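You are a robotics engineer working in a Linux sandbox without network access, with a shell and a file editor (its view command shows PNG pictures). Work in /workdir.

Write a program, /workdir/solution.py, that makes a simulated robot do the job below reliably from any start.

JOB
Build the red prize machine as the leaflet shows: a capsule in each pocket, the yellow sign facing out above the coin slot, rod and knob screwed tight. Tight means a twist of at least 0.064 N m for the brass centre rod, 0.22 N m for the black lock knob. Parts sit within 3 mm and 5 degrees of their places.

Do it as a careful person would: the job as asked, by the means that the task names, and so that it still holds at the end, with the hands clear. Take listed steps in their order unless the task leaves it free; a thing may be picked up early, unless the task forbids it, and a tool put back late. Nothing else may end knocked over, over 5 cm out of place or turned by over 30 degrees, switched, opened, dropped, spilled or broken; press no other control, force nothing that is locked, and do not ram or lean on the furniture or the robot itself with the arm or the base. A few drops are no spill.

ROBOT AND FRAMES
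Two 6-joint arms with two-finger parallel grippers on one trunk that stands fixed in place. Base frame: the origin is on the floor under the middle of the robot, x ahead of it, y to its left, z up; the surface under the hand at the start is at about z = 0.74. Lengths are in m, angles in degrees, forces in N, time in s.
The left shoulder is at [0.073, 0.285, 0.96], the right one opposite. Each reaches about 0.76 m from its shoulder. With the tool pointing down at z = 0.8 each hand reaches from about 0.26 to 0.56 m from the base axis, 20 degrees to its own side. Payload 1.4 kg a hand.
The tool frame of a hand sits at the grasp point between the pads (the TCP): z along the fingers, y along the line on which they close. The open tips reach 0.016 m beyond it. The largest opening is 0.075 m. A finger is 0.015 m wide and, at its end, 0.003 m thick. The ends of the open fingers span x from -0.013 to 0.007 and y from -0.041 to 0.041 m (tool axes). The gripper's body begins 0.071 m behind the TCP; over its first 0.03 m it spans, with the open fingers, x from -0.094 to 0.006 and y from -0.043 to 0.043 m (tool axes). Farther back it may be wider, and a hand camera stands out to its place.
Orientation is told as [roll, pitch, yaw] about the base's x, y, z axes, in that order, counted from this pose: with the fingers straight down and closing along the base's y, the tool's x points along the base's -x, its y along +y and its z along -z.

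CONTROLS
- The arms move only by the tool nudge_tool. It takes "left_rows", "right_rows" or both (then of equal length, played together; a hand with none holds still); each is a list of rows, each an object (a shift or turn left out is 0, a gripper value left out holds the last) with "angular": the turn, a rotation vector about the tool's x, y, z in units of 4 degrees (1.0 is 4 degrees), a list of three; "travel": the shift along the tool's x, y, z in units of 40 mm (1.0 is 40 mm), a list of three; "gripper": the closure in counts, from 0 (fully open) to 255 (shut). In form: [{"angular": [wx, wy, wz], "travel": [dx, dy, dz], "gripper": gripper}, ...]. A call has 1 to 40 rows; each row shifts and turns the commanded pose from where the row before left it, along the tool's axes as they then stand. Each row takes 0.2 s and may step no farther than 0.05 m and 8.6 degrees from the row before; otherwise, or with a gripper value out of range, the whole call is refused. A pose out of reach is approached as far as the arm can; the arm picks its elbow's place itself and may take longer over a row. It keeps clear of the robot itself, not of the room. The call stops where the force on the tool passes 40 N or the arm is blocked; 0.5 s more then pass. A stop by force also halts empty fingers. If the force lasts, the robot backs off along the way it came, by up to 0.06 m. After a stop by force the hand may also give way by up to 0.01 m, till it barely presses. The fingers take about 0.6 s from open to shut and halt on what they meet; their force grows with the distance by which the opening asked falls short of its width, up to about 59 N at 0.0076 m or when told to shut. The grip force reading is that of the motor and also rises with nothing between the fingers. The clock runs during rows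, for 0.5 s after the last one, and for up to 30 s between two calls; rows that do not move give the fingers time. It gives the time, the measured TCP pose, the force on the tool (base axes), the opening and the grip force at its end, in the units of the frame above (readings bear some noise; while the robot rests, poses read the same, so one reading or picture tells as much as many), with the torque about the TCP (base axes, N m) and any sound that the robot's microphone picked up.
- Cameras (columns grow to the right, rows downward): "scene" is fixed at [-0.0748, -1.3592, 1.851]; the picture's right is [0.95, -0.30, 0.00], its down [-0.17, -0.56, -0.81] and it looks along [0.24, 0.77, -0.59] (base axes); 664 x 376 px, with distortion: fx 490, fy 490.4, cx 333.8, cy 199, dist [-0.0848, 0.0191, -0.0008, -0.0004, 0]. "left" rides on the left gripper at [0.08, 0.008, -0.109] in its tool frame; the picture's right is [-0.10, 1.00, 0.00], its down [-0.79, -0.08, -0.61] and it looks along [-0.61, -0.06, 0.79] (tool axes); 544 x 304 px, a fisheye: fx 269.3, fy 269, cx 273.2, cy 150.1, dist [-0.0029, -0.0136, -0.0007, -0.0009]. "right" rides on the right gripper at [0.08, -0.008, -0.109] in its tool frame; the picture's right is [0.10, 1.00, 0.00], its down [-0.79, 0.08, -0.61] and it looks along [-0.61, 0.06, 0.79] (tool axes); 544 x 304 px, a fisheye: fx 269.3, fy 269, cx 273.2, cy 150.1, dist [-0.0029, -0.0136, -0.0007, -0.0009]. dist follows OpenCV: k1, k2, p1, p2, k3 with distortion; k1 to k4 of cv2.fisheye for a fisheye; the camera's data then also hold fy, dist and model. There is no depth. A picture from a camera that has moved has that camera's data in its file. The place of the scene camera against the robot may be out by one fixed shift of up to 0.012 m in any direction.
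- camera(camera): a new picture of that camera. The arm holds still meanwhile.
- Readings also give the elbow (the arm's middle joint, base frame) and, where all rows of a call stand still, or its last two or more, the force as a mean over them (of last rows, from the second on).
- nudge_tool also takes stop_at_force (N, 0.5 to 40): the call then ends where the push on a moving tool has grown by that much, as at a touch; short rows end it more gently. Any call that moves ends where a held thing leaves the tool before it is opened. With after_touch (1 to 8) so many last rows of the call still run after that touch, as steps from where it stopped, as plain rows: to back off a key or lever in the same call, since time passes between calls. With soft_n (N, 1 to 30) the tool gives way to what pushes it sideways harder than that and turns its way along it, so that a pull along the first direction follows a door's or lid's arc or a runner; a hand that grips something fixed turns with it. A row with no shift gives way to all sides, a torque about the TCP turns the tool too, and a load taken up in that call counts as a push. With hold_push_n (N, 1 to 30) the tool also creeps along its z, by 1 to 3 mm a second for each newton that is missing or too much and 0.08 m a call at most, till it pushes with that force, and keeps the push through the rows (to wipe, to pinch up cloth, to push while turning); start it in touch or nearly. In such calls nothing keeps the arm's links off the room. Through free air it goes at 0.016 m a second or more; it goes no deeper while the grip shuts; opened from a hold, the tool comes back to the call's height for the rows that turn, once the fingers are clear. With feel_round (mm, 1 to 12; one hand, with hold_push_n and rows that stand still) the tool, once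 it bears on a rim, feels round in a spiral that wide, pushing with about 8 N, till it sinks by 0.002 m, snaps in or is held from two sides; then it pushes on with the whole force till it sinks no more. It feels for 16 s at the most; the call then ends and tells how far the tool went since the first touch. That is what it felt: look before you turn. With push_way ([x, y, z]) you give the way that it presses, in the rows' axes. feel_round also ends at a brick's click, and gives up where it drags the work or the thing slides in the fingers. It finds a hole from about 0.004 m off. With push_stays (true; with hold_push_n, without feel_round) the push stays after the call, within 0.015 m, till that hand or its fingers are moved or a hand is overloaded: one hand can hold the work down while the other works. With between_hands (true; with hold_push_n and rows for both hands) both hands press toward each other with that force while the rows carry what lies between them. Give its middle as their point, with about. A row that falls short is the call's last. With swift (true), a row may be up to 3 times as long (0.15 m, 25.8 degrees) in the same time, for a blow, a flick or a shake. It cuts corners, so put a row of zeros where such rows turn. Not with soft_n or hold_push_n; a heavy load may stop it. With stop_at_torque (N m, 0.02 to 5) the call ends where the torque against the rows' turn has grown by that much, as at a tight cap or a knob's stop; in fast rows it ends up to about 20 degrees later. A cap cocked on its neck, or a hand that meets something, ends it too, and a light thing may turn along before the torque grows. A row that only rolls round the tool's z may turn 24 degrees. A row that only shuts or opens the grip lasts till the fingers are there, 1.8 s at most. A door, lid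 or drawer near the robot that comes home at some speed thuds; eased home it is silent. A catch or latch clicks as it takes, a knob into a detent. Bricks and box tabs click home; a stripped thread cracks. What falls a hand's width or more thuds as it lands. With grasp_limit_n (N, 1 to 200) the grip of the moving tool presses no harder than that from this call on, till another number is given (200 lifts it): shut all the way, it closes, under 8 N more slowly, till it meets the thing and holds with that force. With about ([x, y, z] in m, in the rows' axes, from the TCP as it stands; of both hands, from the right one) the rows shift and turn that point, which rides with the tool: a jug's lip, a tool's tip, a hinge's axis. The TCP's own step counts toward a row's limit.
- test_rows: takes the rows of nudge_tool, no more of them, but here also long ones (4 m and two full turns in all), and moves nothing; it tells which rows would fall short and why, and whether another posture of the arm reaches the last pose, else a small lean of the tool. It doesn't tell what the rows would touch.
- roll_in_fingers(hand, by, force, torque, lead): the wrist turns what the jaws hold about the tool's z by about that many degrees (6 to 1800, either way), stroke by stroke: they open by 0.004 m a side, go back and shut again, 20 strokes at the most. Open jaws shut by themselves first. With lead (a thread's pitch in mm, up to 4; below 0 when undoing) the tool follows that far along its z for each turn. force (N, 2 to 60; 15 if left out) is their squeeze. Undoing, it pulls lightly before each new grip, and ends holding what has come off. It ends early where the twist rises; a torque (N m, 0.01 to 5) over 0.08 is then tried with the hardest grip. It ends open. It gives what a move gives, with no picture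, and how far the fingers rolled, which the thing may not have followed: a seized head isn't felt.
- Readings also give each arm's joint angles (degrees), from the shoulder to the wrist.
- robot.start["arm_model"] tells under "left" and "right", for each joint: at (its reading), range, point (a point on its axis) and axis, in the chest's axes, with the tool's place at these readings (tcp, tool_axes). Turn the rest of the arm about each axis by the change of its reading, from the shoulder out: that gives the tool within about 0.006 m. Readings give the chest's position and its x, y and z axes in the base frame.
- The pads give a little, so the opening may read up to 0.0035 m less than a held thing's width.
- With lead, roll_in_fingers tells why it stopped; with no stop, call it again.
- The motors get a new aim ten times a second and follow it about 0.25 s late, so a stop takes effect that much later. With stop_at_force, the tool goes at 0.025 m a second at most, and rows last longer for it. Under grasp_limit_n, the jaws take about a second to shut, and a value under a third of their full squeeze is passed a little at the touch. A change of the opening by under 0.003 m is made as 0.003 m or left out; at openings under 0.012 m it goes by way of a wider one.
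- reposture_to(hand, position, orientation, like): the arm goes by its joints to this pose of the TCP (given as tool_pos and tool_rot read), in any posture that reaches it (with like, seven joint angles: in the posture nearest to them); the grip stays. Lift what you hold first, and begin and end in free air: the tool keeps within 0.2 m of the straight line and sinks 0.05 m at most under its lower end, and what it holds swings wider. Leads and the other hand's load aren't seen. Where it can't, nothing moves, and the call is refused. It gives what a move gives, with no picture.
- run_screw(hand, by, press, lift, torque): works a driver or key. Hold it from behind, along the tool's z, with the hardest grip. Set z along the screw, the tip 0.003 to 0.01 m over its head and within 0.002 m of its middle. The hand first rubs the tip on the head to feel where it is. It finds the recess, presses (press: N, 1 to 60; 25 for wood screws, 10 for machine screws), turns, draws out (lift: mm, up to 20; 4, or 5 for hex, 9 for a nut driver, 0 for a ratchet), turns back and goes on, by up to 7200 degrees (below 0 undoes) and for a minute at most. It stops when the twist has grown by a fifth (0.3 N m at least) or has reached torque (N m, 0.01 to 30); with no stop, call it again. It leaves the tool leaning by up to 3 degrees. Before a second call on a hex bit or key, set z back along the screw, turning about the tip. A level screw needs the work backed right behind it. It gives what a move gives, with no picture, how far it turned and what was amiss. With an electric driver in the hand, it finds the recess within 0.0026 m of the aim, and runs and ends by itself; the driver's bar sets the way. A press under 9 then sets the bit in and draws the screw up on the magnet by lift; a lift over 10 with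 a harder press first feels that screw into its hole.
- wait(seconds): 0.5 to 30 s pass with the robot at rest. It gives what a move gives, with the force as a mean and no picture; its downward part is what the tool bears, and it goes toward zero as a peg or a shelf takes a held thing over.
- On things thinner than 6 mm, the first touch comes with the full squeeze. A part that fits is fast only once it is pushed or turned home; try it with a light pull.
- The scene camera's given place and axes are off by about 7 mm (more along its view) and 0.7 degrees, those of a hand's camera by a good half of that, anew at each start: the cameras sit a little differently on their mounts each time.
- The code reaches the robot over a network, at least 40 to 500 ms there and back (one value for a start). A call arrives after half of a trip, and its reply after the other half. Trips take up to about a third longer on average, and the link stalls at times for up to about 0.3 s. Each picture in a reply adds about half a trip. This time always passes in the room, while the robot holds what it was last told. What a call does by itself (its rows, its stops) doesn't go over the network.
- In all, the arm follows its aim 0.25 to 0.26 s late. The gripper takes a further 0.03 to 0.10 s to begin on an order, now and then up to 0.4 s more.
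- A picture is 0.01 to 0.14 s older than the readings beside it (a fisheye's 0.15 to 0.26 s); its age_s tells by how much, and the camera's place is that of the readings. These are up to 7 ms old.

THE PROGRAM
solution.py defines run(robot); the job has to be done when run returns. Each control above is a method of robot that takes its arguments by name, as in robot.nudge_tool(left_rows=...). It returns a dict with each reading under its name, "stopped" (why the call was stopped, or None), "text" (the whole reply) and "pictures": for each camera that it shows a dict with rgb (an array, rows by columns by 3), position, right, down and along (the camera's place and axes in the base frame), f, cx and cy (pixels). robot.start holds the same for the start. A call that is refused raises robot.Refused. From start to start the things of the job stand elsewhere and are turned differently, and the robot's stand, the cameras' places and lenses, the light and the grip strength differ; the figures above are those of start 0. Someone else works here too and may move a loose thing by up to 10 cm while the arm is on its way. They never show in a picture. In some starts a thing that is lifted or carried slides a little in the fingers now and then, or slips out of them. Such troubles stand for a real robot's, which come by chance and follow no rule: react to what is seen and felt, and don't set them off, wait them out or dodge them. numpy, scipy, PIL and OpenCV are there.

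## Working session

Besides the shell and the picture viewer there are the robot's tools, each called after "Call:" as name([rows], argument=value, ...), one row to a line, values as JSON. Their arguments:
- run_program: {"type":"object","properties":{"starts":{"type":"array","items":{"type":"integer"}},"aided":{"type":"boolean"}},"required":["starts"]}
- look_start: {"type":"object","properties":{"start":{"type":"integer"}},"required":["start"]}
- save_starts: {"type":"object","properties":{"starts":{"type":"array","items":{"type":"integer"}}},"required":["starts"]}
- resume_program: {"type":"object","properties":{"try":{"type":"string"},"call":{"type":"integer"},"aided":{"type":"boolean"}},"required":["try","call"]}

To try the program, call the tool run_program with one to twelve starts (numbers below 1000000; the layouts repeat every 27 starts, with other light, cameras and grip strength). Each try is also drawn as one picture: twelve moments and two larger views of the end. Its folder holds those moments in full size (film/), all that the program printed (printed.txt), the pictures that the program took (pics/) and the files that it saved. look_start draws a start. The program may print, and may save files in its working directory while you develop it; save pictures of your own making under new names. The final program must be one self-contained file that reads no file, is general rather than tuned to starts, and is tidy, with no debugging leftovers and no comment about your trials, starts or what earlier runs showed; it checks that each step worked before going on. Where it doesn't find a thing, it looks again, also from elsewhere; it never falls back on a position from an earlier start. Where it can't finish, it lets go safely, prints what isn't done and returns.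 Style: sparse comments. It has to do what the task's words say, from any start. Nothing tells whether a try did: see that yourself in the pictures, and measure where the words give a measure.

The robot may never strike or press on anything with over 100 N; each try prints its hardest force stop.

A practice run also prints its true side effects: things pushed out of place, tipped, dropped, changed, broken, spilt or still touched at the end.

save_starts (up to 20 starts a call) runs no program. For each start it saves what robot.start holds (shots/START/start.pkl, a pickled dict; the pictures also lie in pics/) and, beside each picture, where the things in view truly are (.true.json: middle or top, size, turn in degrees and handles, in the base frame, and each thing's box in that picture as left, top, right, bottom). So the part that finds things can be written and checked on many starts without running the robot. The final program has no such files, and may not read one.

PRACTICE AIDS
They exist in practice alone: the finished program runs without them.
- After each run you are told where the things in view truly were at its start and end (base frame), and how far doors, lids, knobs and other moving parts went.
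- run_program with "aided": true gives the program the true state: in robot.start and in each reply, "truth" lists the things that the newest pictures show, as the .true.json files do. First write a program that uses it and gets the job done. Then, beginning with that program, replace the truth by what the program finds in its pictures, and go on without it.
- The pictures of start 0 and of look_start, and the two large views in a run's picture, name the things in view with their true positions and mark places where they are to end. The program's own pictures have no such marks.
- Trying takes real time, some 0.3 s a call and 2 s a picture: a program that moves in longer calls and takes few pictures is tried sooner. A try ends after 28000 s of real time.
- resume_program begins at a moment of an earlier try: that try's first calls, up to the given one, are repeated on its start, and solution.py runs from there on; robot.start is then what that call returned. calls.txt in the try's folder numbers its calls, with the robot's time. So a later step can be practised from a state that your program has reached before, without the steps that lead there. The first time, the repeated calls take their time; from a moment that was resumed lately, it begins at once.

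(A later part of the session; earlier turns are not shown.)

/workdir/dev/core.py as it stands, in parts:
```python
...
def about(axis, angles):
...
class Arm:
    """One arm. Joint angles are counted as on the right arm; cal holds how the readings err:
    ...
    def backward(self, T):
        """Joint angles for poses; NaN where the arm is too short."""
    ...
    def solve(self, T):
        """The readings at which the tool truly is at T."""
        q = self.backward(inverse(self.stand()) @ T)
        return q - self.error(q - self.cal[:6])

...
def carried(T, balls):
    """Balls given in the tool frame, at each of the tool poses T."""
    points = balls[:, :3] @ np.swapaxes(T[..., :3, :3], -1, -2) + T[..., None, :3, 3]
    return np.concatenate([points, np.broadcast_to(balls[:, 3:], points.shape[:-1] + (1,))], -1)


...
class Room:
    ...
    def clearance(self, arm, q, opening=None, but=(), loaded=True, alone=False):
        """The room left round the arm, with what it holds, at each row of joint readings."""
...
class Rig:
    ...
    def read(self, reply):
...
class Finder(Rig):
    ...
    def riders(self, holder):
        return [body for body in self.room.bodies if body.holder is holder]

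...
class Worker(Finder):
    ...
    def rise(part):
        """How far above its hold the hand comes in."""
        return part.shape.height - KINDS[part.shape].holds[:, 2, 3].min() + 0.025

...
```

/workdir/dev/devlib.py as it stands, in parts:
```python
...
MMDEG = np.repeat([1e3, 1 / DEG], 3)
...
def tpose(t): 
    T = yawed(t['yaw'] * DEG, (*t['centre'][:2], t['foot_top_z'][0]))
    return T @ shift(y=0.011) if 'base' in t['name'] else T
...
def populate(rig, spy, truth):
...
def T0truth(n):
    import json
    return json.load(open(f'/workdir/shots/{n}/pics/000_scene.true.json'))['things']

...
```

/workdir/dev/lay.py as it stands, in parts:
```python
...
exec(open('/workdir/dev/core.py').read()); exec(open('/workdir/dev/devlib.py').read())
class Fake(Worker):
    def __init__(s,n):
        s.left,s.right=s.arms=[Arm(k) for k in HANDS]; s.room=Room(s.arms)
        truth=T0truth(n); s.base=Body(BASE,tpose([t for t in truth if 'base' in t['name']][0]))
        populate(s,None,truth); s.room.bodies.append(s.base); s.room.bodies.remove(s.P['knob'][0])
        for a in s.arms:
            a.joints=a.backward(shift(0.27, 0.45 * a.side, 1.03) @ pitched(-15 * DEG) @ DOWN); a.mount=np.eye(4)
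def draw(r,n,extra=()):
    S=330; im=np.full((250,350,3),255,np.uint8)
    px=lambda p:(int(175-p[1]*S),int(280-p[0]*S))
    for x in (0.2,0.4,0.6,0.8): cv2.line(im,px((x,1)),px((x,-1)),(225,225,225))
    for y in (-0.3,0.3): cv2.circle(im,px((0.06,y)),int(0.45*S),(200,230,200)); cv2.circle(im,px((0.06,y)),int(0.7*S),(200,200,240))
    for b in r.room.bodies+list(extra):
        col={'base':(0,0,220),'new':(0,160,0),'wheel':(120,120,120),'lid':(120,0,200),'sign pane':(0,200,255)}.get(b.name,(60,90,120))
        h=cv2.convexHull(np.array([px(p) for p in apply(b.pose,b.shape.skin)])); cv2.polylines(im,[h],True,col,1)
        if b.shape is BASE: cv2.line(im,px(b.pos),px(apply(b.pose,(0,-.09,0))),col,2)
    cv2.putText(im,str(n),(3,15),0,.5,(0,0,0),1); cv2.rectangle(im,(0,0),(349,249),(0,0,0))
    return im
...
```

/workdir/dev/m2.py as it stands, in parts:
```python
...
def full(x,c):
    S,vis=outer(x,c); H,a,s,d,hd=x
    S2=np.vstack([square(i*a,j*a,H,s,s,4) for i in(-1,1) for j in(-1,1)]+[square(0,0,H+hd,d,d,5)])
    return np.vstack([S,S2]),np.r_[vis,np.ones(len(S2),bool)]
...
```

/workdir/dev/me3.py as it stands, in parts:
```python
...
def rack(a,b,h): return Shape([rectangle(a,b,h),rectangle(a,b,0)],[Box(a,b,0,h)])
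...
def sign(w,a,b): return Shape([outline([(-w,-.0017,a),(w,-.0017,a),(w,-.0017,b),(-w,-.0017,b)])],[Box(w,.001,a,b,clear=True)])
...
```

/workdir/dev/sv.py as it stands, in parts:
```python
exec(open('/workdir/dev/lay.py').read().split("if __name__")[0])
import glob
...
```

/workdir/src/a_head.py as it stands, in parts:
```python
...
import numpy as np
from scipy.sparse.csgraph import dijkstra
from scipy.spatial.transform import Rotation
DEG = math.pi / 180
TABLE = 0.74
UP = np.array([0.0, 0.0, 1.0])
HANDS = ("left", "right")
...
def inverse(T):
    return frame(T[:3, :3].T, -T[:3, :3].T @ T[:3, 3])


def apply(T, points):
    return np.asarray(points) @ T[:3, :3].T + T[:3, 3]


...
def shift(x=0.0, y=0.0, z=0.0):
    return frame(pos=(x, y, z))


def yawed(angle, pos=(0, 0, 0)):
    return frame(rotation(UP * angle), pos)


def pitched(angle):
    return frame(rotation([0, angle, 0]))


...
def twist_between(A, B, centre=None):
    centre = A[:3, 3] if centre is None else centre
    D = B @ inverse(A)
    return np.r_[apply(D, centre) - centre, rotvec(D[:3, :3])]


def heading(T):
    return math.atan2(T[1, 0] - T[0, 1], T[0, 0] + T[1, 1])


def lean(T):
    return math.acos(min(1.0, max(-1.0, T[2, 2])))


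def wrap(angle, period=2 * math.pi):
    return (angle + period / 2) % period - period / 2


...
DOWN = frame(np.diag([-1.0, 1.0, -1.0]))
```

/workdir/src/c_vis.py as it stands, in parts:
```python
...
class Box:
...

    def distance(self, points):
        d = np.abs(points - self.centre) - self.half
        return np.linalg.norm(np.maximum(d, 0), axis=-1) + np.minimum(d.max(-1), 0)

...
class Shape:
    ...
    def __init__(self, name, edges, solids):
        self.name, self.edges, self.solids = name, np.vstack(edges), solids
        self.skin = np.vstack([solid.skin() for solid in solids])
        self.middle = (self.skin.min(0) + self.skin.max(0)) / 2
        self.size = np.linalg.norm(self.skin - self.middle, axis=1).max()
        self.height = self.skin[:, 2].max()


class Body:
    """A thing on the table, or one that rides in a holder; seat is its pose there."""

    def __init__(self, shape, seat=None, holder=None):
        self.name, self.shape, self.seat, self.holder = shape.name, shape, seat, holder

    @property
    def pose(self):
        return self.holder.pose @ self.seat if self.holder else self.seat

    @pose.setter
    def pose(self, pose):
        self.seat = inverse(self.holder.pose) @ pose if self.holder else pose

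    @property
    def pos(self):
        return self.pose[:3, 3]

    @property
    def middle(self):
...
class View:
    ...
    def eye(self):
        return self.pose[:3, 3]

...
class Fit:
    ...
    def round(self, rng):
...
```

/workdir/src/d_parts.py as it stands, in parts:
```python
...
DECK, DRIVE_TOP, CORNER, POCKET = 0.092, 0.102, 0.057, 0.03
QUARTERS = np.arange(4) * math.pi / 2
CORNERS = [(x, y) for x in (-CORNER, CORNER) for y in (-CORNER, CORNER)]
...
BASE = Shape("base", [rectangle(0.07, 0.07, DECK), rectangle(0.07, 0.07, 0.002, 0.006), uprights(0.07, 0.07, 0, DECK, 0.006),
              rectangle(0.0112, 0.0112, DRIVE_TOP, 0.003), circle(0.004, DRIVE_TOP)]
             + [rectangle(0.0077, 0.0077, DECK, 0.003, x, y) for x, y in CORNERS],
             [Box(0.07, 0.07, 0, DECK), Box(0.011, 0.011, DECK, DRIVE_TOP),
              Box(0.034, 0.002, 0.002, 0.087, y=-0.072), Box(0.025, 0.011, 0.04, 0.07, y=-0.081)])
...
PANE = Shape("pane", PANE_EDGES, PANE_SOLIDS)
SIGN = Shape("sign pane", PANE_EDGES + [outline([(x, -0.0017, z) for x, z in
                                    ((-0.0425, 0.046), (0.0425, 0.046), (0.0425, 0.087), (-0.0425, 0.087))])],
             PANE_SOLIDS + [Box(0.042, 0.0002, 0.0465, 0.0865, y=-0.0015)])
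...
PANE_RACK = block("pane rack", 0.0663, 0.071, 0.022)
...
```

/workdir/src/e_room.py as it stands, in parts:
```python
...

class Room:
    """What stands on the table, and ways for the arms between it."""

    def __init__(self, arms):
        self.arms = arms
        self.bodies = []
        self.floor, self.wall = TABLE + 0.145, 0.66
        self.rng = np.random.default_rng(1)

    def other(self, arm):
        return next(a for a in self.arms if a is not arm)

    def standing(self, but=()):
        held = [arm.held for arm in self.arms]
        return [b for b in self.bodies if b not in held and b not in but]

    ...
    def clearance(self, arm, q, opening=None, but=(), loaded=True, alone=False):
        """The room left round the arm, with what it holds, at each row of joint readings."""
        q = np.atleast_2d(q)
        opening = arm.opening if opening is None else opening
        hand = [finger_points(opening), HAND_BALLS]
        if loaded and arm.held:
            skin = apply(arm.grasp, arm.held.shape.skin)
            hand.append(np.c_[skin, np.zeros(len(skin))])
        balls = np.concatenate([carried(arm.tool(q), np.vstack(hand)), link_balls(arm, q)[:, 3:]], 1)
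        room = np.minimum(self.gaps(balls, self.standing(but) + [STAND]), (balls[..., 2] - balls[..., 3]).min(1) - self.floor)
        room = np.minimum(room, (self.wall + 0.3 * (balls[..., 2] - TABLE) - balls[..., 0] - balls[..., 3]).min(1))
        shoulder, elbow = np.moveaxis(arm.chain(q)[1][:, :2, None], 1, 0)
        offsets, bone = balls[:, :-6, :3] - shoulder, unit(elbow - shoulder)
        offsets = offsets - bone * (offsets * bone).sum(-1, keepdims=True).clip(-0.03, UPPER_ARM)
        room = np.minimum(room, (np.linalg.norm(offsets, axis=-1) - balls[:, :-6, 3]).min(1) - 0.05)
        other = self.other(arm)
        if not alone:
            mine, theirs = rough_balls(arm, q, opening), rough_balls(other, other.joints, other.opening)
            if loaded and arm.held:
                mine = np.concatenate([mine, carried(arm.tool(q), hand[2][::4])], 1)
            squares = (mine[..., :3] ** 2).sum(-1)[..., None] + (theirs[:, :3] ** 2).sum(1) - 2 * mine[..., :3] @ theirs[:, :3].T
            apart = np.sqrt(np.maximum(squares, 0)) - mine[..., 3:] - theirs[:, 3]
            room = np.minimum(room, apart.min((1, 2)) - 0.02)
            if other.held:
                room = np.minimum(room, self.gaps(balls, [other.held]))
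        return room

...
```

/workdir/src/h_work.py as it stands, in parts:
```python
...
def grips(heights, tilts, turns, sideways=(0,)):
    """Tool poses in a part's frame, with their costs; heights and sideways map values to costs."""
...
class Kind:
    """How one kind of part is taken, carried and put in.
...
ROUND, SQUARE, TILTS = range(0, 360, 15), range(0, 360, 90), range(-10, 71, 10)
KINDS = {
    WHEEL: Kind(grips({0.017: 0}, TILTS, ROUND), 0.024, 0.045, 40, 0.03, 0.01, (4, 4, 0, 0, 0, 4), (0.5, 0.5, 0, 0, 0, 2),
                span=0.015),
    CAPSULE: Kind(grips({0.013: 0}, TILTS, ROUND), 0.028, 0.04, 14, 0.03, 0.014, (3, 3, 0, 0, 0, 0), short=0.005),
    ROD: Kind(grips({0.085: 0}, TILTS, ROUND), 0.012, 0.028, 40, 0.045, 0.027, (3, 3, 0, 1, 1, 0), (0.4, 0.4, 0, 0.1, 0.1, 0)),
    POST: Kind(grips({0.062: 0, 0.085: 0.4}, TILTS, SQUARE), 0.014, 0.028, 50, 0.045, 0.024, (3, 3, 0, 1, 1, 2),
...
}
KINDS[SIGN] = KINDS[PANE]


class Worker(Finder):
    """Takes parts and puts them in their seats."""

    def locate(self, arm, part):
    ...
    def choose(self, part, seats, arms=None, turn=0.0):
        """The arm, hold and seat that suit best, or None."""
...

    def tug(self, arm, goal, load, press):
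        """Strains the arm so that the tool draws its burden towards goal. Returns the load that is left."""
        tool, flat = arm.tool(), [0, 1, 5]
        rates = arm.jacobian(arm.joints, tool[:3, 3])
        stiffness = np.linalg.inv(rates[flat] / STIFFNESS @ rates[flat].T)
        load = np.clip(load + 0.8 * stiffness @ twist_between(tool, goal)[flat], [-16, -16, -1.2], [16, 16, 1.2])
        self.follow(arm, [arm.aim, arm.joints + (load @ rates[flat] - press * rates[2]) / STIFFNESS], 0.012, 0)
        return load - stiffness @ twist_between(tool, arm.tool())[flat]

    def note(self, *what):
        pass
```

```bash
cd /workdir && export OPENBLAS_NUM_THREADS=1 && python3 - <<'E'
s=open('src/e_room.py').read()
s=s.replace('''        room = np.minimum(room, (self.wall + 0.3 * (balls[..., 2] - TABLE) - balls[..., 0] - balls[..., 3]).min(1))
''','''        wall = self.wall + 0.3 * (balls[..., 2] - TABLE) + 2 * np.maximum(LEAFLET_END - balls[..., 1], 0)
        room = np.minimum(room, (wall - balls[..., 0] - balls[..., 3]).min(1))
''')
s=s.replace('''class Room:
''','''LEAFLET_END = -0.25


class Room:
''')
s=s.replace('''        self.floor, self.wall = TABLE + 0.145, 0.66
''','''        self.floor, self.wall, self.bounds = TABLE + 0.145, 0.66, None
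''')
s=s.replace('''    def other(self, arm):''','''    def stake_out(self):
        """The things all stand on the table and before the leaflet, so the space between them is safe."""
        points = np.vstack([apply(body.pose, body.shape.skin) for body in self.bodies])
        self.floor, self.wall = TABLE, points[points[:, 1] > LEAFLET_END, 0].max() + 0.03
        self.bounds = points[:, :2].min(0) - 0.03, points[:, :2].max(0) + 0.03

    def elbowroom(self, outlines, points):
        """How far points on the table are from these outlines and from the bounds."""
        step, (low, high) = 0.0025, self.bounds
        xs, ys = np.meshgrid(*(np.arange(a, b, step) for a, b in zip(low, high)))
        free = np.pad(((xs < self.wall - 0.01) | (ys < LEAFLET_END))[1:-1, 1:-1], 1).astype(np.uint8)
        for outline in outlines:
            cv2.fillConvexPoly(free, cv2.convexHull(((outline[:, :2] - low) / step).round().astype(np.int32)), 0)
        cells = ((points[..., :2] - low) / step).round().astype(int).clip(0, np.array(free.shape[::-1]) - 1)
        return cv2.distanceTransform(free, cv2.DIST_L2, 5)[cells[..., 1], cells[..., 0]] * step

    def other(self, arm):''')
open('src/e_room.py','w').write(s)
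s=open('src/c_vis.py').read()
s=s.replace('''    def distance(self, points):
        local = apply(inverse(self.pose), points)''','''    @property
    def skin(self):
        return apply(self.pose, self.shape.skin)

    def distance(self, points):
        local = apply(inverse(self.pose), points)''')
s=s.replace('''        self.height = self.skin[:, 2].max()
''','''        self.height = self.skin[:, 2].max()
        rim = np.unique((self.skin * [1, 1, 0]).round(3), axis=0)
        self.foot = np.vstack([rim, 0.6 * rim[::3], 0.25 * rim[::8]])
''')
open('src/c_vis.py','w').write(s)
s=open('src/e_room.py').read()
s=s.replace("[apply(body.pose, body.shape.skin) for body in self.bodies]","[body.skin for body in self.bodies]")
open('src/e_room.py','w').write(s)
s=open('src/a_head.py').read()
s=s.replace("from scipy.sparse.csgraph","from scipy.sparse import coo_matrix\nfrom scipy.sparse.csgraph")
open('src/a_head.py','w').write(s)
s=open('src/h_work.py').read()
a=s.index("    def tug("); b=s.index("    def note(")
s=s[:a]+s[b:]
s=s.replace('''KINDS[SIGN] = KINDS[PANE]
''','''KINDS[SIGN] = KINDS[PANE]
KINDS[BASE] = Kind(grips({DECK + 0.0015: 0}, TILTS, SQUARE), 0.022, 0.042, 60, 0, 0, (4, 4, 0, 0, 0, 3))
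KINDS[PANE_RACK] = Kind(grips({0.075: 0}, range(-40, 71, 10), (0, 180), (0, -0.02, -0.04)), 0.003, 0.024, 60, 0, 0,
                        (4, 4, 0, 0, 0, 3))
WALLS = [yawed(angle) @ shift(0, -CORNER, DECK) for angle in QUARTERS]
''')
open('src/h_work.py','w').write(s)
E
cat > src/i_move.py <<'E'


# ---------------------------------------------------------------- bringing things into reach

class Mover(Worker):
    """Slides the base, and if need be the pane rack, to where the arms can work on them."""

    def slideways(self, thing, step, steps, turn, turns):
        """Poses to which the thing can be slid, the cost of getting there, and a function that gives the way."""
        size = (2 * steps + 1, 2 * steps + 1, 2 * turns + 1)
        cells = np.indices(size).reshape(3, -1).T - [steps, steps, turns]
        poses = np.tile(np.eye(4), (len(cells), 1, 1))
        poses[:, :3, :3] = about(2, heading(thing.pose) + cells[:, 2] * turn)
        poses[:, :3, 3] = thing.pos + cells * [step, step, 0]
        feet = carried(poses, thing.shape.foot)
        others = [body for body in self.room.standing() if body is not thing and body.holder is None]
        fixed, loose = (self.room.elbowroom([body.skin for body in others if (body.shape in PORTABLE) == portable], feet).min(1)
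                        for portable in (False, True))
        start = len(cells) // 2
        toll = 1 + 4 * np.exp(-fixed / 0.01) + 2 * np.exp(-loose / 0.01) + 4 * (loose < 0.008)
        toll[fixed < min(0.008, fixed[start] - 0.001)] = np.inf
        index, links = np.arange(len(cells)).reshape(size), []
        for move in list(itertools.product((-1, 0, 1), repeat=3))[14:]:
            a, b = (index[tuple(slice(max(0, sign * d), n + min(0, sign * d)) for d, n in zip(move, size))].ravel() for sign in (-1, 1))
            cost = np.linalg.norm(np.array(move) * [step, step, 0.1 * turn]) * (toll[a] + toll[b]) / 2
            links.append(np.c_[cost, a, b][np.isfinite(cost)])
        cost, a, b = np.vstack(links).T
        graph = coo_matrix((cost, (a.astype(int), b.astype(int))), (len(cells),) * 2)
        effort, before = dijkstra(graph, directed=False, indices=start, return_predecessors=True)
        reached = np.flatnonzero(np.isfinite(effort))

        def way(i):
            chain = [reached[i]]
            while chain[-1] != start:
                chain.append(before[chain[-1]])
            return poses[chain[::-1]]

        return poses[reached], 2 * effort[reached] + 2 * np.exp(-fixed[reached] / 0.02), way

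    def strains(self, arm, poses, kind, heights):
        """For each pose of a part and each hold, a cost that grows as the arm nears its limits."""
        margin = np.min([arm.margin(arm.solve(shift(z=z) @ poses[:, None] @ kind.holds)) for z in heights], axis=0)
        return 8 / np.maximum(margin, 3) + 2 * np.maximum(6 - margin, 0)

    def rack_way(self, rack, home, seats=None):
        """A way for the pane rack that brings its panes into reach, if possible without taking it far from home."""
        kind, arm = KINDS[PANE], self.right
        poses, cost, way = self.slideways(rack, 0.01, 12, 5 * DEG, 10)
        away = np.linalg.norm(poses[:, :3, 3] - home[:3, 3], axis=1)
        turned = np.abs(wrap(np.arctan2(poses[:, 1, 0], poses[:, 0, 0]) - heading(home)))
        cost += (1e3 if seats else 4) * ((away > 0.0405) | (turned > 25.5 * DEG)) + 1.0 * (cost > cost.min())
        panes = sorted(self.riders(rack), key=lambda pane: pane.seat[1, 3])
        holding = kind.costs
        if seats:
            holding = holding + self.strains(arm, self.base.pose @ np.array(seats), kind, (0, kind.entry + 0.012)).min(0)
        for pane in panes[:1] + panes[1:][-1:]:
            cost += (holding + self.strains(arm, poses @ pane.seat, kind, (0, 0.055))).min(1)
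        return way(np.argmin(cost))

    def base_way(self, sign):
        """A way for the base to a place where both arms work well and all four panes can go in."""
        kind, arm = KINDS[PANE], self.right
        poses, cost, way = self.slideways(self.base, 0.015, 18, 10 * DEG, 18)
        left, right = (np.linalg.norm((poses[:, :3, 3] - arm.foot)[:, :2], axis=1) for arm in self.arms)
        cost += ((right - 0.4) / 0.07) ** 2 + (np.maximum(left - 0.5, 0) / 0.08) ** 2
        best = np.argsort(cost)[:2500]
        taking = self.strains(arm, sign.pose[None], kind, (0, 0.055))[0]
        for i, wall in enumerate(WALLS):
            holding = kind.costs + (0 if i else taking)
            cost[best] += (holding + self.strains(arm, poses[best] @ wall, kind, (0, kind.entry + 0.012))).min(1)
        return way(best[np.argmin(cost[best])])
E
echo 'PORTABLE = (WHEEL, KNOB, LID)' >> src/d_parts.py
python3 - <<'E'
s=open('/workdir/dev/lay.py').read()
a=s.index("class Fake"); b=s.index("def draw")
s=s[:a]+'''KN={12:(461,-519),21:(507,-406),5:(330,-221),2:(572,-380),8:(369,8),10:(509,-159),11:(501,-372),13:(330,-273),15:(489,-282),17:(428,-230),22:(424,-480),26:(345,-236),0:(531,-381)}
class Fake(Mover):
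    def __init__(s,n):
        s.left,s.right=s.arms=[Arm(k) for k in HANDS]; s.room=Room(s.arms)
        truth=T0truth(n); s.base=Body(BASE,tpose([t for t in truth if 'base' in t['name']][0]))
        populate(s,None,truth); s.room.bodies.append(s.base); P=s.P
        if n in KN: P['knob'][0].pose=shift(*np.array(KN[n])/1e3,TABLE)
        else: s.room.bodies.remove(P['knob'][0])
        for h,L in (('prack',P['post']+P['rod']),('grack',P['sign']+P['plain']),('tray',P['capsule'])):
            for b in L: T=b.pose; b.holder=P[h][0]; b.pose=T
        s.room.stake_out()
        for a in s.arms:
            a.joints=a.backward(shift(0.27, 0.45 * a.side, 1.03) @ pitched(-15 * DEG) @ DOWN); a.mount=np.eye(4)
'''+s[b:]
open('/workdir/dev/lay.py','w').write(s)
E
sed -i "s/^        poses\[:, :3, 3\] = thing.pos + cells/        poses[:, :3, 3] = thing.pos + cells/; s/feet = carried(poses, thing.shape.foot)/feet = thing.shape.foot @ np.swapaxes(poses[:, :3, :3], 1, 2) + poses[:, None, :3, 3]/" src/i_move.py
python3 dev/build.py; cat > dev/g4.py <<'E'
exec(open('/workdir/dev/lay.py').read().split("if __name__")[0])
ims=[]
def tl(c): return '--' if c is None else '%d'%round(lean(c[1]@DOWN)/DEG)
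for n in (map(int,sys.argv[1:]) if sys.argv[1:] else range(27)):
    r=Fake(n); P=r.P; rack=P['grack'][0]; home=rack.pose; t=time.time(); old=[Body(BASE,r.base.pose),Body(PANE_RACK,home)]
    for b in old: b.name='new'
    w=r.rack_way(rack,home); rack.pose=w[-1]; d=twist_between(home,rack.pose)*MMDEG
    b0=r.base.pose; wb=r.base_way(P['sign'][0]); r.base.pose=wb[-1]; e=twist_between(b0,wb[-1])*MMDEG; t=time.time()-t
    block=[b.name for b in r.room.bodies if b.shape in PORTABLE and min(b.distance(apply(T,BASE.foot)+UP*.005).min() for T in wb)<.008]
    ims.append(draw(r,n,old))
    for b in P['wheel']+P['capsule']+P['rod']+P['lid']*('lid' in block)+P['knob']*('knob' in block): r.room.bodies.remove(b)
    out=[]
    for b,(x,y) in zip(P['post'],CORNERS):
        c=r.choose(b,[yawed(a,(x,y,DECK-.024)) for a in QUARTERS]); out.append(tl(c)); b.holder=r.base; b.seat=shift(x,y,DECK-.024)
    out.append('|'); free=[1,2,3]
    for b in P['plain'][::-1]:
        c=r.choose(b,[WALLS[i]@yawed(a) for i in free for a in (0,math.pi)]); out.append(tl(c))
        if c: b.holder=r.base; b.seat=c[2]; free=[i for i in free if np.linalg.norm(WALLS[i][:3,3]-c[2][:3,3])>.01]
        else: r.room.bodies.remove(b)
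    if np.hypot(*d[:2])>41 or abs(d[5])>26: rack.pose=r.rack_way(rack,home,WALLS[:1])[-1]; out.append('back')
    out.append(tl(r.choose(P['sign'][0],WALLS[:1])))
    print(n,'rack %.0fmm %.0fdeg'%(np.hypot(*d[:2]),d[5]),'base %.0fmm %.0fdeg'%(np.hypot(*e[:2]),e[5]),'r %.2f %.2f'%tuple(np.linalg.norm((r.base.pos-a.foot)[:2]) for a in r.arms),block,*out,'%.0fs'%t)
ims+=[np.full((250,350,3),255,np.uint8)]*(-len(ims)%5)
cv2.imwrite('/tmp/lay.png',np.vstack([np.hstack(ims[i:i+5]) for i in range(0,len(ims),5)]))
E
python3 dev/g4.py
```

```text
0 rack 40mm -25deg base 15mm -70deg r 0.45 0.38 [] 10 20 10 10 | 20 30 30 20 4s
1 rack 40mm -20deg base 0mm 120deg r 0.52 0.38 [] 20 10 10 10 | 30 20 30 30 4s
2 rack 40mm 25deg base 62mm 20deg r 0.54 0.41 [] 10 10 20 10 | 50 40 30 -- 4s
3 rack 40mm -25deg base 15mm -90deg r 0.52 0.40 [] 20 10 10 10 | 40 30 40 30 3s
4 rack 28mm -25deg base 15mm 10deg r 0.43 0.39 [] 20 10 10 10 | 20 20 30 30 3s
5 rack 104mm 50deg base 197mm 10deg r 0.51 0.40 ['wheel'] 10 20 20 10 | 30 20 30 back 30 2s
6 rack 40mm -25deg base 60mm -10deg r 0.47 0.39 [] 20 10 10 10 | 40 30 30 30 3s
7 rack 0mm -10deg base 67mm -10deg r 0.44 0.44 [] 20 20 20 10 | 30 30 40 40 3s
8 rack 135mm 50deg base 208mm 0deg r 0.48 0.45 ['knob'] 20 20 30 20 | 30 30 40 back 40 4s
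9 rack 36mm -25deg base 67mm 120deg r 0.45 0.39 [] 20 10 10 10 | 20 20 30 30 3s
10 rack 36mm -25deg base 247mm 80deg r 0.47 0.39 [] 10 20 10 10 | 50 40 30 30 3s
11 rack 40mm -25deg base 242mm -10deg r 0.50 0.40 ['wheel'] 20 10 10 10 | 60 40 30 30 3s
12 rack 170mm 50deg base 195mm -10deg r 0.59 0.48 ['wheel'] 20 10 40 20 | 30 30 40 back -- 4s
13 rack 40mm 25deg base 151mm 0deg r 0.51 0.41 [] 10 10 20 10 | 60 50 40 40 3s
14 rack 36mm -5deg base 54mm -10deg r 0.49 0.38 [] 10 20 10 10 | 20 30 30 20 3s
15 rack 40mm -25deg base 109mm 10deg r 0.41 0.46 [] 40 20 20 10 | 70 50 30 40 4s
16 rack 40mm 25deg base 168mm 170deg r 0.45 0.40 [] 10 10 20 10 | 20 20 30 30 3s
17 rack 40mm -25deg base 0mm 0deg r 0.56 0.42 [] 20 20 20 10 | 70 50 30 30 5s
18 rack 40mm -25deg base 67mm 100deg r 0.51 0.42 [] 20 10 10 10 | 30 30 40 30 4s
19 rack 10mm 10deg base 90mm 80deg r 0.46 0.40 [] 20 10 10 10 | 20 20 30 30 3s
20 rack 36mm -25deg base 15mm -20deg r 0.44 0.38 [] 10 20 10 10 | 20 30 30 20 3s
21 rack 40mm 25deg base 67mm -110deg r 0.52 0.50 [] 20 10 30 20 | 30 30 50 50 3s
22 rack 40mm -25deg base 142mm 60deg r 0.55 0.41 [] 20 10 20 10 | 30 30 30 40 4s
23 rack 36mm -25deg base 21mm 10deg r 0.39 0.43 [] 20 20 10 10 | 30 30 40 20 4s
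24 rack 36mm 25deg base 30mm 170deg r 0.41 0.42 [] 10 10 20 10 | 30 20 40 30 3s
25 rack 40mm -25deg base 91mm 90deg r 0.53 0.39 [] 20 10 10 10 | 30 20 20 30 3s
26 rack 32mm 25deg base 255mm -100deg r 0.52 0.39 ['wheel'] 10 10 20 10 | 40 30 20 30 3s
```

View /tmp/lay.png

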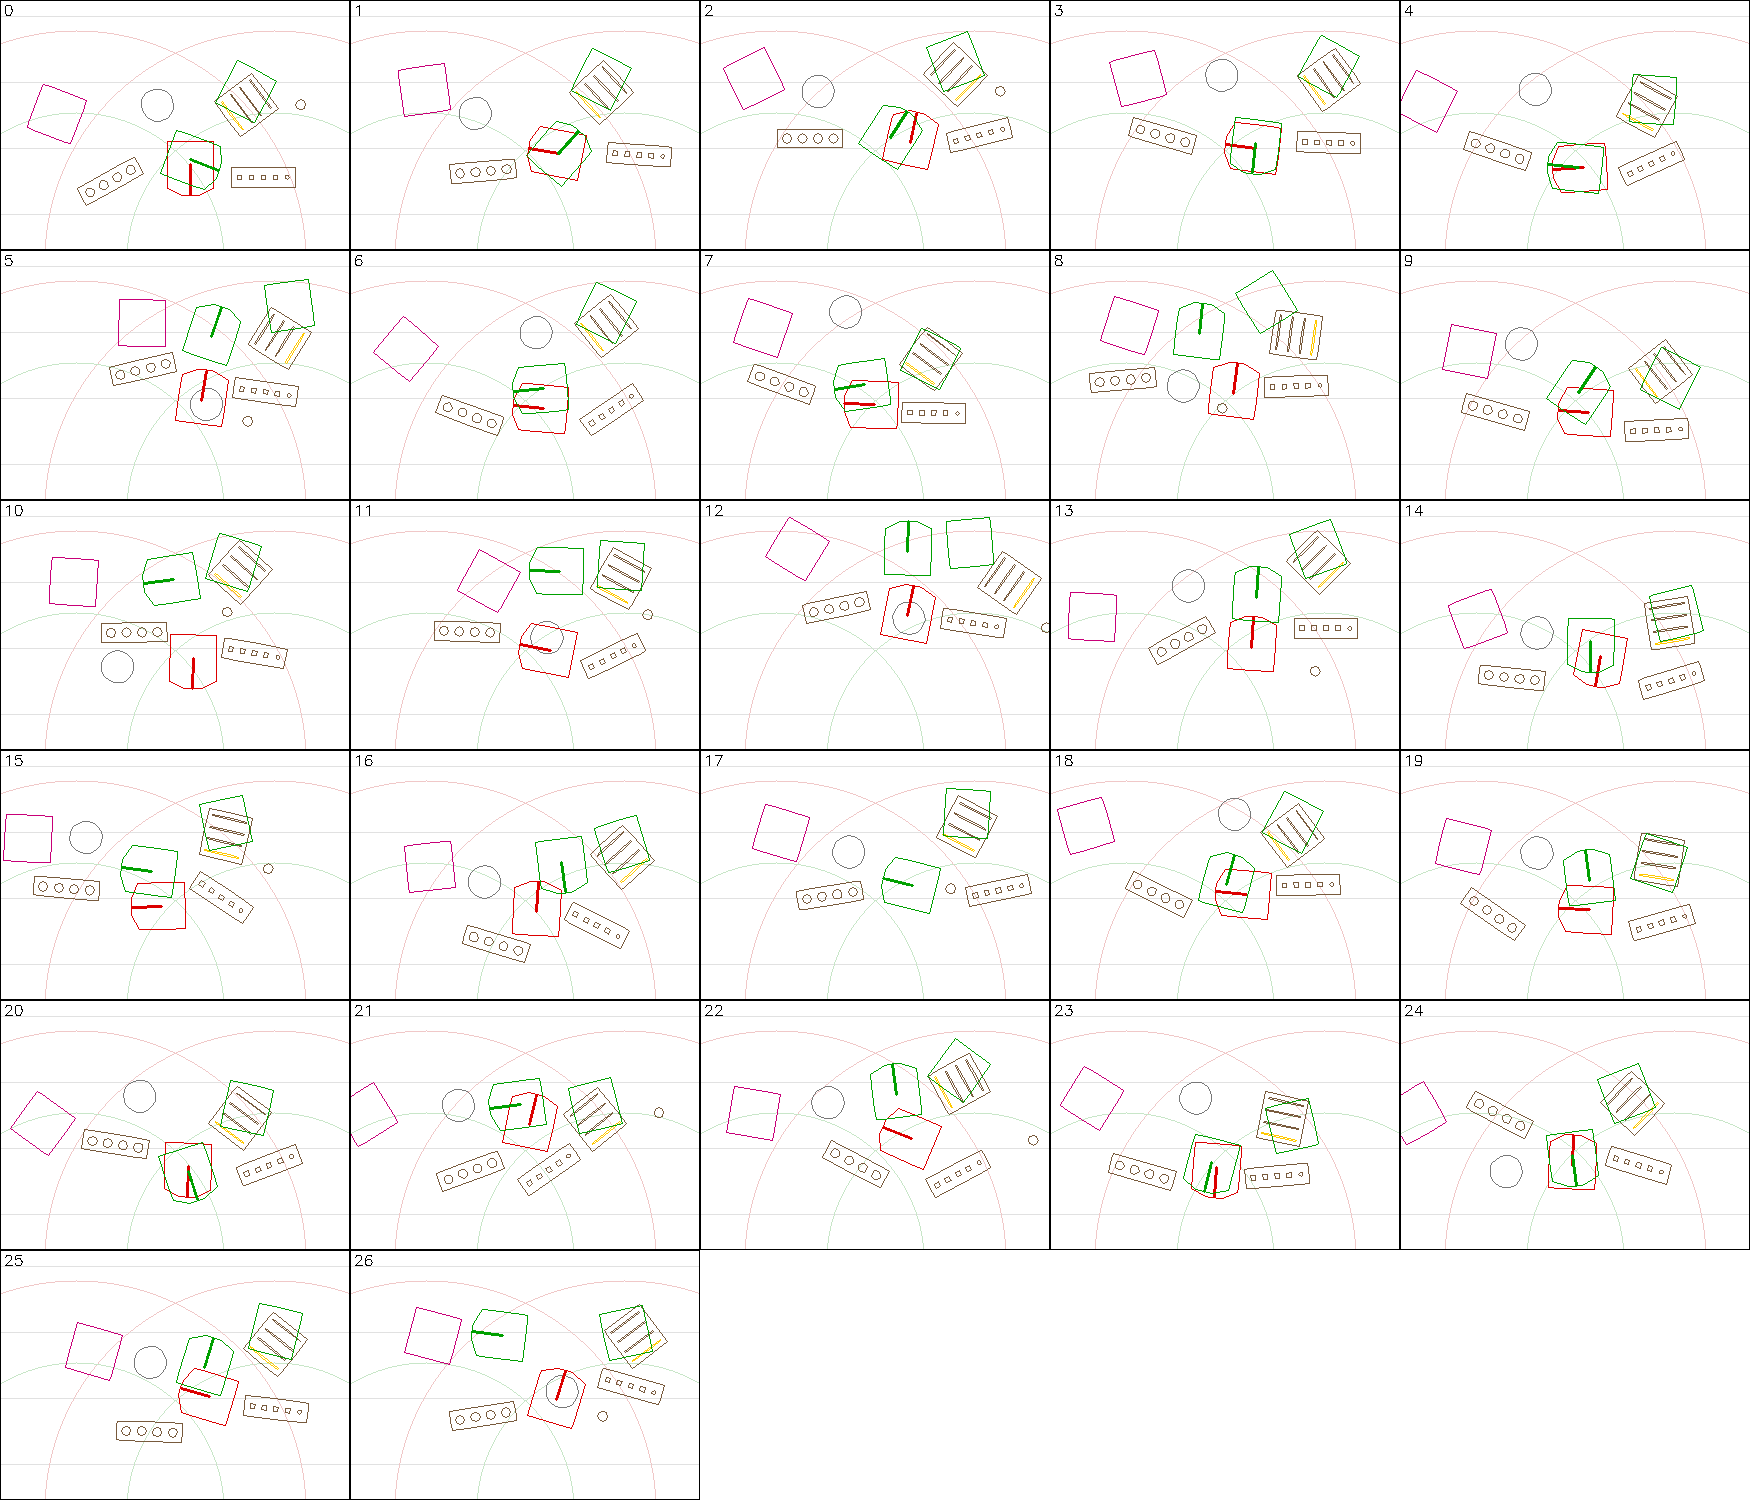

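```bash
cd /workdir && export OPENBLAS_NUM_THREADS=1 && python3 - <<'E'
s=open('dev/g4.py').read()
s=s.replace("    print(n,'rack","""    if sys.argv[1:]:
        sg=P['sign'][0]; k=KINDS[PANE]; a=r.right; print(twist_between(home,rack.pose)*MMDEG, r.rise(sg))
        q=np.array([a.solve(shift(z=z)@sg.pose@k.holds) for z in (0,k.draw,r.rise(sg))]+[a.solve(r.base.pose@shift(z=z)@WALLS[0]@k.holds) for z in (0,.05,.112)])
        m=a.margin(q)
        for i in np.argsort(-m.min(0))[:5]: print(i,'%.0f'%(lean(k.holds[i]@DOWN)/DEG),k.holds[i][:3,3]*1e3,m[:,i].round(),(r.room.clearance(a,q[:,i],k.gape,[sg],loaded=False,alone=True)*1e3).round())
    print(n,'rack""")
open('dev/g4.py','w').write(s)
E
python3 dev/g4.py 2 12
```

```text
[-40.   0.   0.   0.   0.  25.] 0.042949829361287946
40 60 [ 0.    0.   84.06] [41. 41. 41. 34. 34. 34.] [-16. -10. -10.   6.  45.  60.]
88 60 [ 0.    0.   94.06] [41. 41. 41. 34. 34. 34.] [-16. -10. -10.  15.  50.  60.]
89 60 [-15.     0.    94.06] [40. 40. 40. 33. 33. 33.] [-29. -23. -23.   8.  50.  60.]
41 60 [-15.     0.    84.06] [40. 40. 40. 33. 33. 33.] [-29. -23. -23.   1.  42.  60.]
36 50 [ 0.    0.   85.65] [49. 49. 49. 44. 44. 32.] [-11. -11. -11.  17.  46.  60.]
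2 rack 40mm 25deg base 62mm 20deg r 0.54 0.41 [] 10 10 20 10 | 50 40 30 -- 4s
[-40.  -0.   0.   0.   0.  25.] 0.042949829361287946
41 60 [-15.     0.    84.06] [33. 33. 33. 32. 32. 28.] [-26. -20. -20.   1.  42.  60.]
40 60 [ 0.    0.   84.06] [33. 33. 33. 33. 33. 27.] [-14.  -5.  -5.   6.  45.  60.]
89 60 [-15.     0.    94.06] [33. 33. 33. 32. 32. 24.] [-26. -20. -20.   8.  50.  60.]
44 70 [ 0.    0.   82.05] [24. 24. 24. 24. 24. 24.] [-26.  -9.  -9.  -1.  42.  60.]
92 70 [ 0.    0.   92.05] [24. 24. 24. 24. 24. 24.] [-25.  -9.  -7.   5.  49.  60.]
12 rack 170mm 50deg base 195mm -10deg r 0.59 0.48 ['wheel'] 20 10 40 20 | 30 30 40 back -- 3s
```

```bash
cd /workdir && grep -n "fetch(\|insert(\|screw(\|release(\|KINDS\[" dev/x[6-9].py dev/x1[0-4].py | cut -c1-230
```

```text
dev/x6.py:4:    def fetch(part, seats, turn=0):
dev/x6.py:11:    arm, seat = fetch(part, [yawed(a, (0, 0, DECK)) for a in np.arange(12) * math.pi / 6], 2.0)
dev/x9.py:6:    rig.screw(arm, 0.17)
dev/x9.py:7:    rig.release(arm, shift(z=DECK + 0.002))
dev/x9.py:9:    def fetch(part, seats, turn=0):
dev/x9.py:16:    arm, seat = fetch(part, [yawed(a, (CORNER, CORNER, DECK - 0.02)) for a in QUARTERS])
dev/x10.py:4:    rig.release(rig.busy, shift(z=-0.004) @ rig.seat)
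dev/x10.py:6:        arm, seat = fetch(rig, part, [yawed(a, (x * CORNER, y * CORNER, DECK - 0.024)) for a in QUARTERS])
dev/x10.py:7:        rig.release(arm, rig.insert(arm, seat))
dev/x12.py:7:        arm, seat = fetch(rig, part, [seat, seat @ yawed(math.pi)])
dev/x12.py:9:        rig.release(arm, rig.insert(arm, seat, posts))
dev/x13.py:5:    arm, seat = fetch(rig, part, [yawed(a, (0, 0, DECK + 0.1)) for a in QUARTERS])
dev/x13.py:6:    kind = KINDS[LID]
dev/x13.py:13:    rig.release(arm, shift(z=rig.offset(part, seat)[2]) @ seat)
dev/x13.py:17:    arm, seat = fetch(rig, part, [yawed(a, (0, 0, DECK + 0.131)) for a in np.arange(12) * math.pi / 6], 1.5)
dev/x14.py:8:    KINDS[KNOB].force = 25
dev/x14.py:10:    rig.screw(arm, 0.3)
dev/x14.py:11:    rig.release(arm, shift(z=DECK + 0.122))
```

```bash
cd /workdir && cat dev/x6.py dev/x9.py dev/x13.py dev/x14.py | cut -c1-200; tail -n 25 runs/023_start0/printed.txt | cut -c1-200
```

```text
@guarded
def run(robot):
    spy, rig = restore(robot, '/workdir/runs/012_start0/ck_caps.pkl')
    def fetch(part, seats, turn=0):
        arm, hold, seat = rig.choose(part, seats, turn=turn)
        fit = rig.locate(arm, part); rig.note('locate', fit, part)
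        arm, hold, seat = rig.choose(part, seats, [arm], turn); print(arm.name, 'tilt', lean(hold @ DOWN) / DEG, hold[:3, 3] * 1e3)
        rig.take(arm, part, hold)
        return arm, seat
    part = rig.P['rod'][0]
    arm, seat = fetch(part, [yawed(a, (0, 0, DECK)) for a in np.arange(12) * math.pi / 6], 2.0)
    rig.hover(arm, seat, circle(0.006, 0.045, 0.01)[:, :3])
    rig.seat = seat; rig.busy = arm
    checkpoint(rig, spy, 'rodhover')
    h = 0.04
    for k in range(8):
        print('low', h - 0.005, rig.lower(arm, seat, h, h - 0.005), rig.offset(part, seat) * MMDEG, arm.force); h -= 0.005
    rig.note('in', rig.measure(arm, [rig.view(arm), rig.view(rig.room.other(arm))], 0.4), part, rig.offset(part, seat))
    checkpoint(rig, spy, 'rodin')
@guarded
def run(robot):
    spy, rig = restore(robot, '/workdir/runs/013_start0/ck_rodin.pkl')
    arm = rig.busy
    rig.park(rig.room.other(arm))
    rig.screw(arm, 0.17)
    rig.release(arm, shift(z=DECK + 0.002))
    checkpoint(rig, spy, 'rod')
    def fetch(part, seats, turn=0):
        arm, hold, seat = rig.choose(part, seats, turn=turn)
        fit = rig.locate(arm, part); rig.note('locate', fit, part)
        arm, hold, seat = rig.choose(part, seats, [arm], turn); print(arm.name, 'tilt', lean(hold @ DOWN) / DEG, hold[:3, 3] * 1e3)
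        rig.take(arm, part, hold)
        return arm, seat
    part = rig.P['post'][-1]
    arm, seat = fetch(part, [yawed(a, (CORNER, CORNER, DECK - 0.02)) for a in QUARTERS])
    rig.hover(arm, seat, circle(0.006, 0.03, 0.01)[:, :3])
    rig.seat = seat; rig.busy = arm
    checkpoint(rig, spy, 'posthover')
    h = 0.028
    for k in range(12):
        rig.lower(arm, seat, h, h - 0.005); print('low', round(h - 0.005, 4), rig.offset(part, seat) * MMDEG, arm.force); h -= 0.005
    rig.note('in', rig.measure(arm, [rig.view(arm), rig.view(rig.room.other(arm))], 0.4), part, rig.offset(part, seat))
    checkpoint(rig, spy, 'postin')
@guarded
def run(robot):
    spy, rig = restore(robot, '/workdir/runs/021_start0/ck_panes.pkl')
    part = rig.P['lid'][0]
    arm, seat = fetch(rig, part, [yawed(a, (0, 0, DECK + 0.1)) for a in QUARTERS])
    kind = KINDS[LID]
    rig.go(arm, rig.aimed(arm, seat, kind.entry + 0.01))
    side = rig.watch(arm, apply(rig.base.pose @ seat, circle(0.05, 0.02, 0.02)[:, :3]))
    true = rig.hover(arm, seat, rig.P['rod'], side)
    rig.busy = arm; rig.seat = true; checkpoint(rig, spy, 'lidhover')
    h = rig.lower(arm, true, -0.01); print(h, arm.force)
    rig.note('in', rig.measure(arm, [rig.view(arm), rig.view(rig.room.other(arm))], 0.4), part, rig.offset(part, seat))
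    rig.release(arm, shift(z=rig.offset(part, seat)[2]) @ seat)
    rig.view(rig.right); print(things(spy, 'lid'))
    checkpoint(rig, spy, 'lid')
    part = rig.P['knob'][0]
    arm, seat = fetch(rig, part, [yawed(a, (0, 0, DECK + 0.131)) for a in np.arange(12) * math.pi / 6], 1.5)
    rig.go(arm, rig.aimed(arm, seat, 0.015))
    side = rig.watch(arm, apply(rig.base.pose @ seat, circle(0.01, 0.01, 0.02)[:, :3]))
    true = rig.hover(arm, seat, rig.P['rod'], side)
    rig.busy = arm; rig.seat = true; checkpoint(rig, spy, 'knobhover')
    h = rig.lower(arm, true, -0.002); print(h, arm.force)
    rig.note('in', rig.measure(arm, [rig.view(arm), rig.view(rig.room.other(arm))], 0.4), part, rig.offset(part, seat))
    checkpoint(rig, spy, 'knobin')
@guarded
def run(robot):
    spy, rig = restore(robot, '/workdir/runs/022_start0/ck_knobin.pkl')
    arm = rig.busy
    def note(tag, a, b, off):
        rig.view(arm); t = things(spy, 'knob'); print(tag, '%.0f' % (off[0] * 1e3), t and (t[0]['yaw'], t[0]['foot_top_z']), arm.opening, 'z %.1f' % (arm.tool()[2, 3] * 1e3), spy.last[arm.name + '_mom
    rig.note = note
    KINDS[KNOB].force = 25
    rig.park(rig.room.other(arm))
    rig.screw(arm, 0.3)
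    rig.release(arm, shift(z=DECK + 0.122))
stroke 45.0 -105.0
stroke 254 (136.0, [0.96, 0.98]) 0.0288 z 982.0 0.06
stroke 403 (-14.0, [0.96, 0.979]) 0.029 z 982.2 0.03
stroke 553 (-163.0, [0.959, 0.978]) 0.0288 z 981.6 0.06
stroke 703 (46.0, [0.959, 0.978]) 0.0288 z 980.9 0.08
stroke 852 (-103.0, [0.958, 0.977]) 0.029 z 978.7 0.07
stroke 1002 (107.0, [0.958, 0.977]) 0.0288 z 979.5 0.06
stroke 1152 (-43.0, [0.957, 0.976]) 0.0288 z 977.0 0.06
stroke 1302 (167.0, [0.957, 0.976]) 0.029 z 975.3 0.06
stroke 1451 (17.0, [0.956, 0.975]) 0.0288 z 975.9 0.03
stroke 1601 (-133.0, [0.956, 0.975]) 0.0288 z 975.8 0.07
stroke 1750 (77.0, [0.955, 0.974]) 0.029 z 975.2 0.08
stroke 1900 (-72.0, [0.955, 0.974]) 0.029 z 974.1 0.04
stroke 2049 (137.0, [0.954, 0.973]) 0.0288 z 974.3 0.06
stroke 2198 (7.0, [0.954, 0.973]) 0.029 z 973.0 0.13
  #807 nudge_tool stopped in row 4 (right hand): the torque grew by the amount asked
stroke 2214 (-4.0, [0.954, 0.973]) 0.0286 z 973.0 0.02
  #814 nudge_tool stopped in row 4 (right hand): the torque grew by the amount asked
stroke 2231 (-6.0, [0.954, 0.973]) 0.0288 z 973.3 -0.05
```

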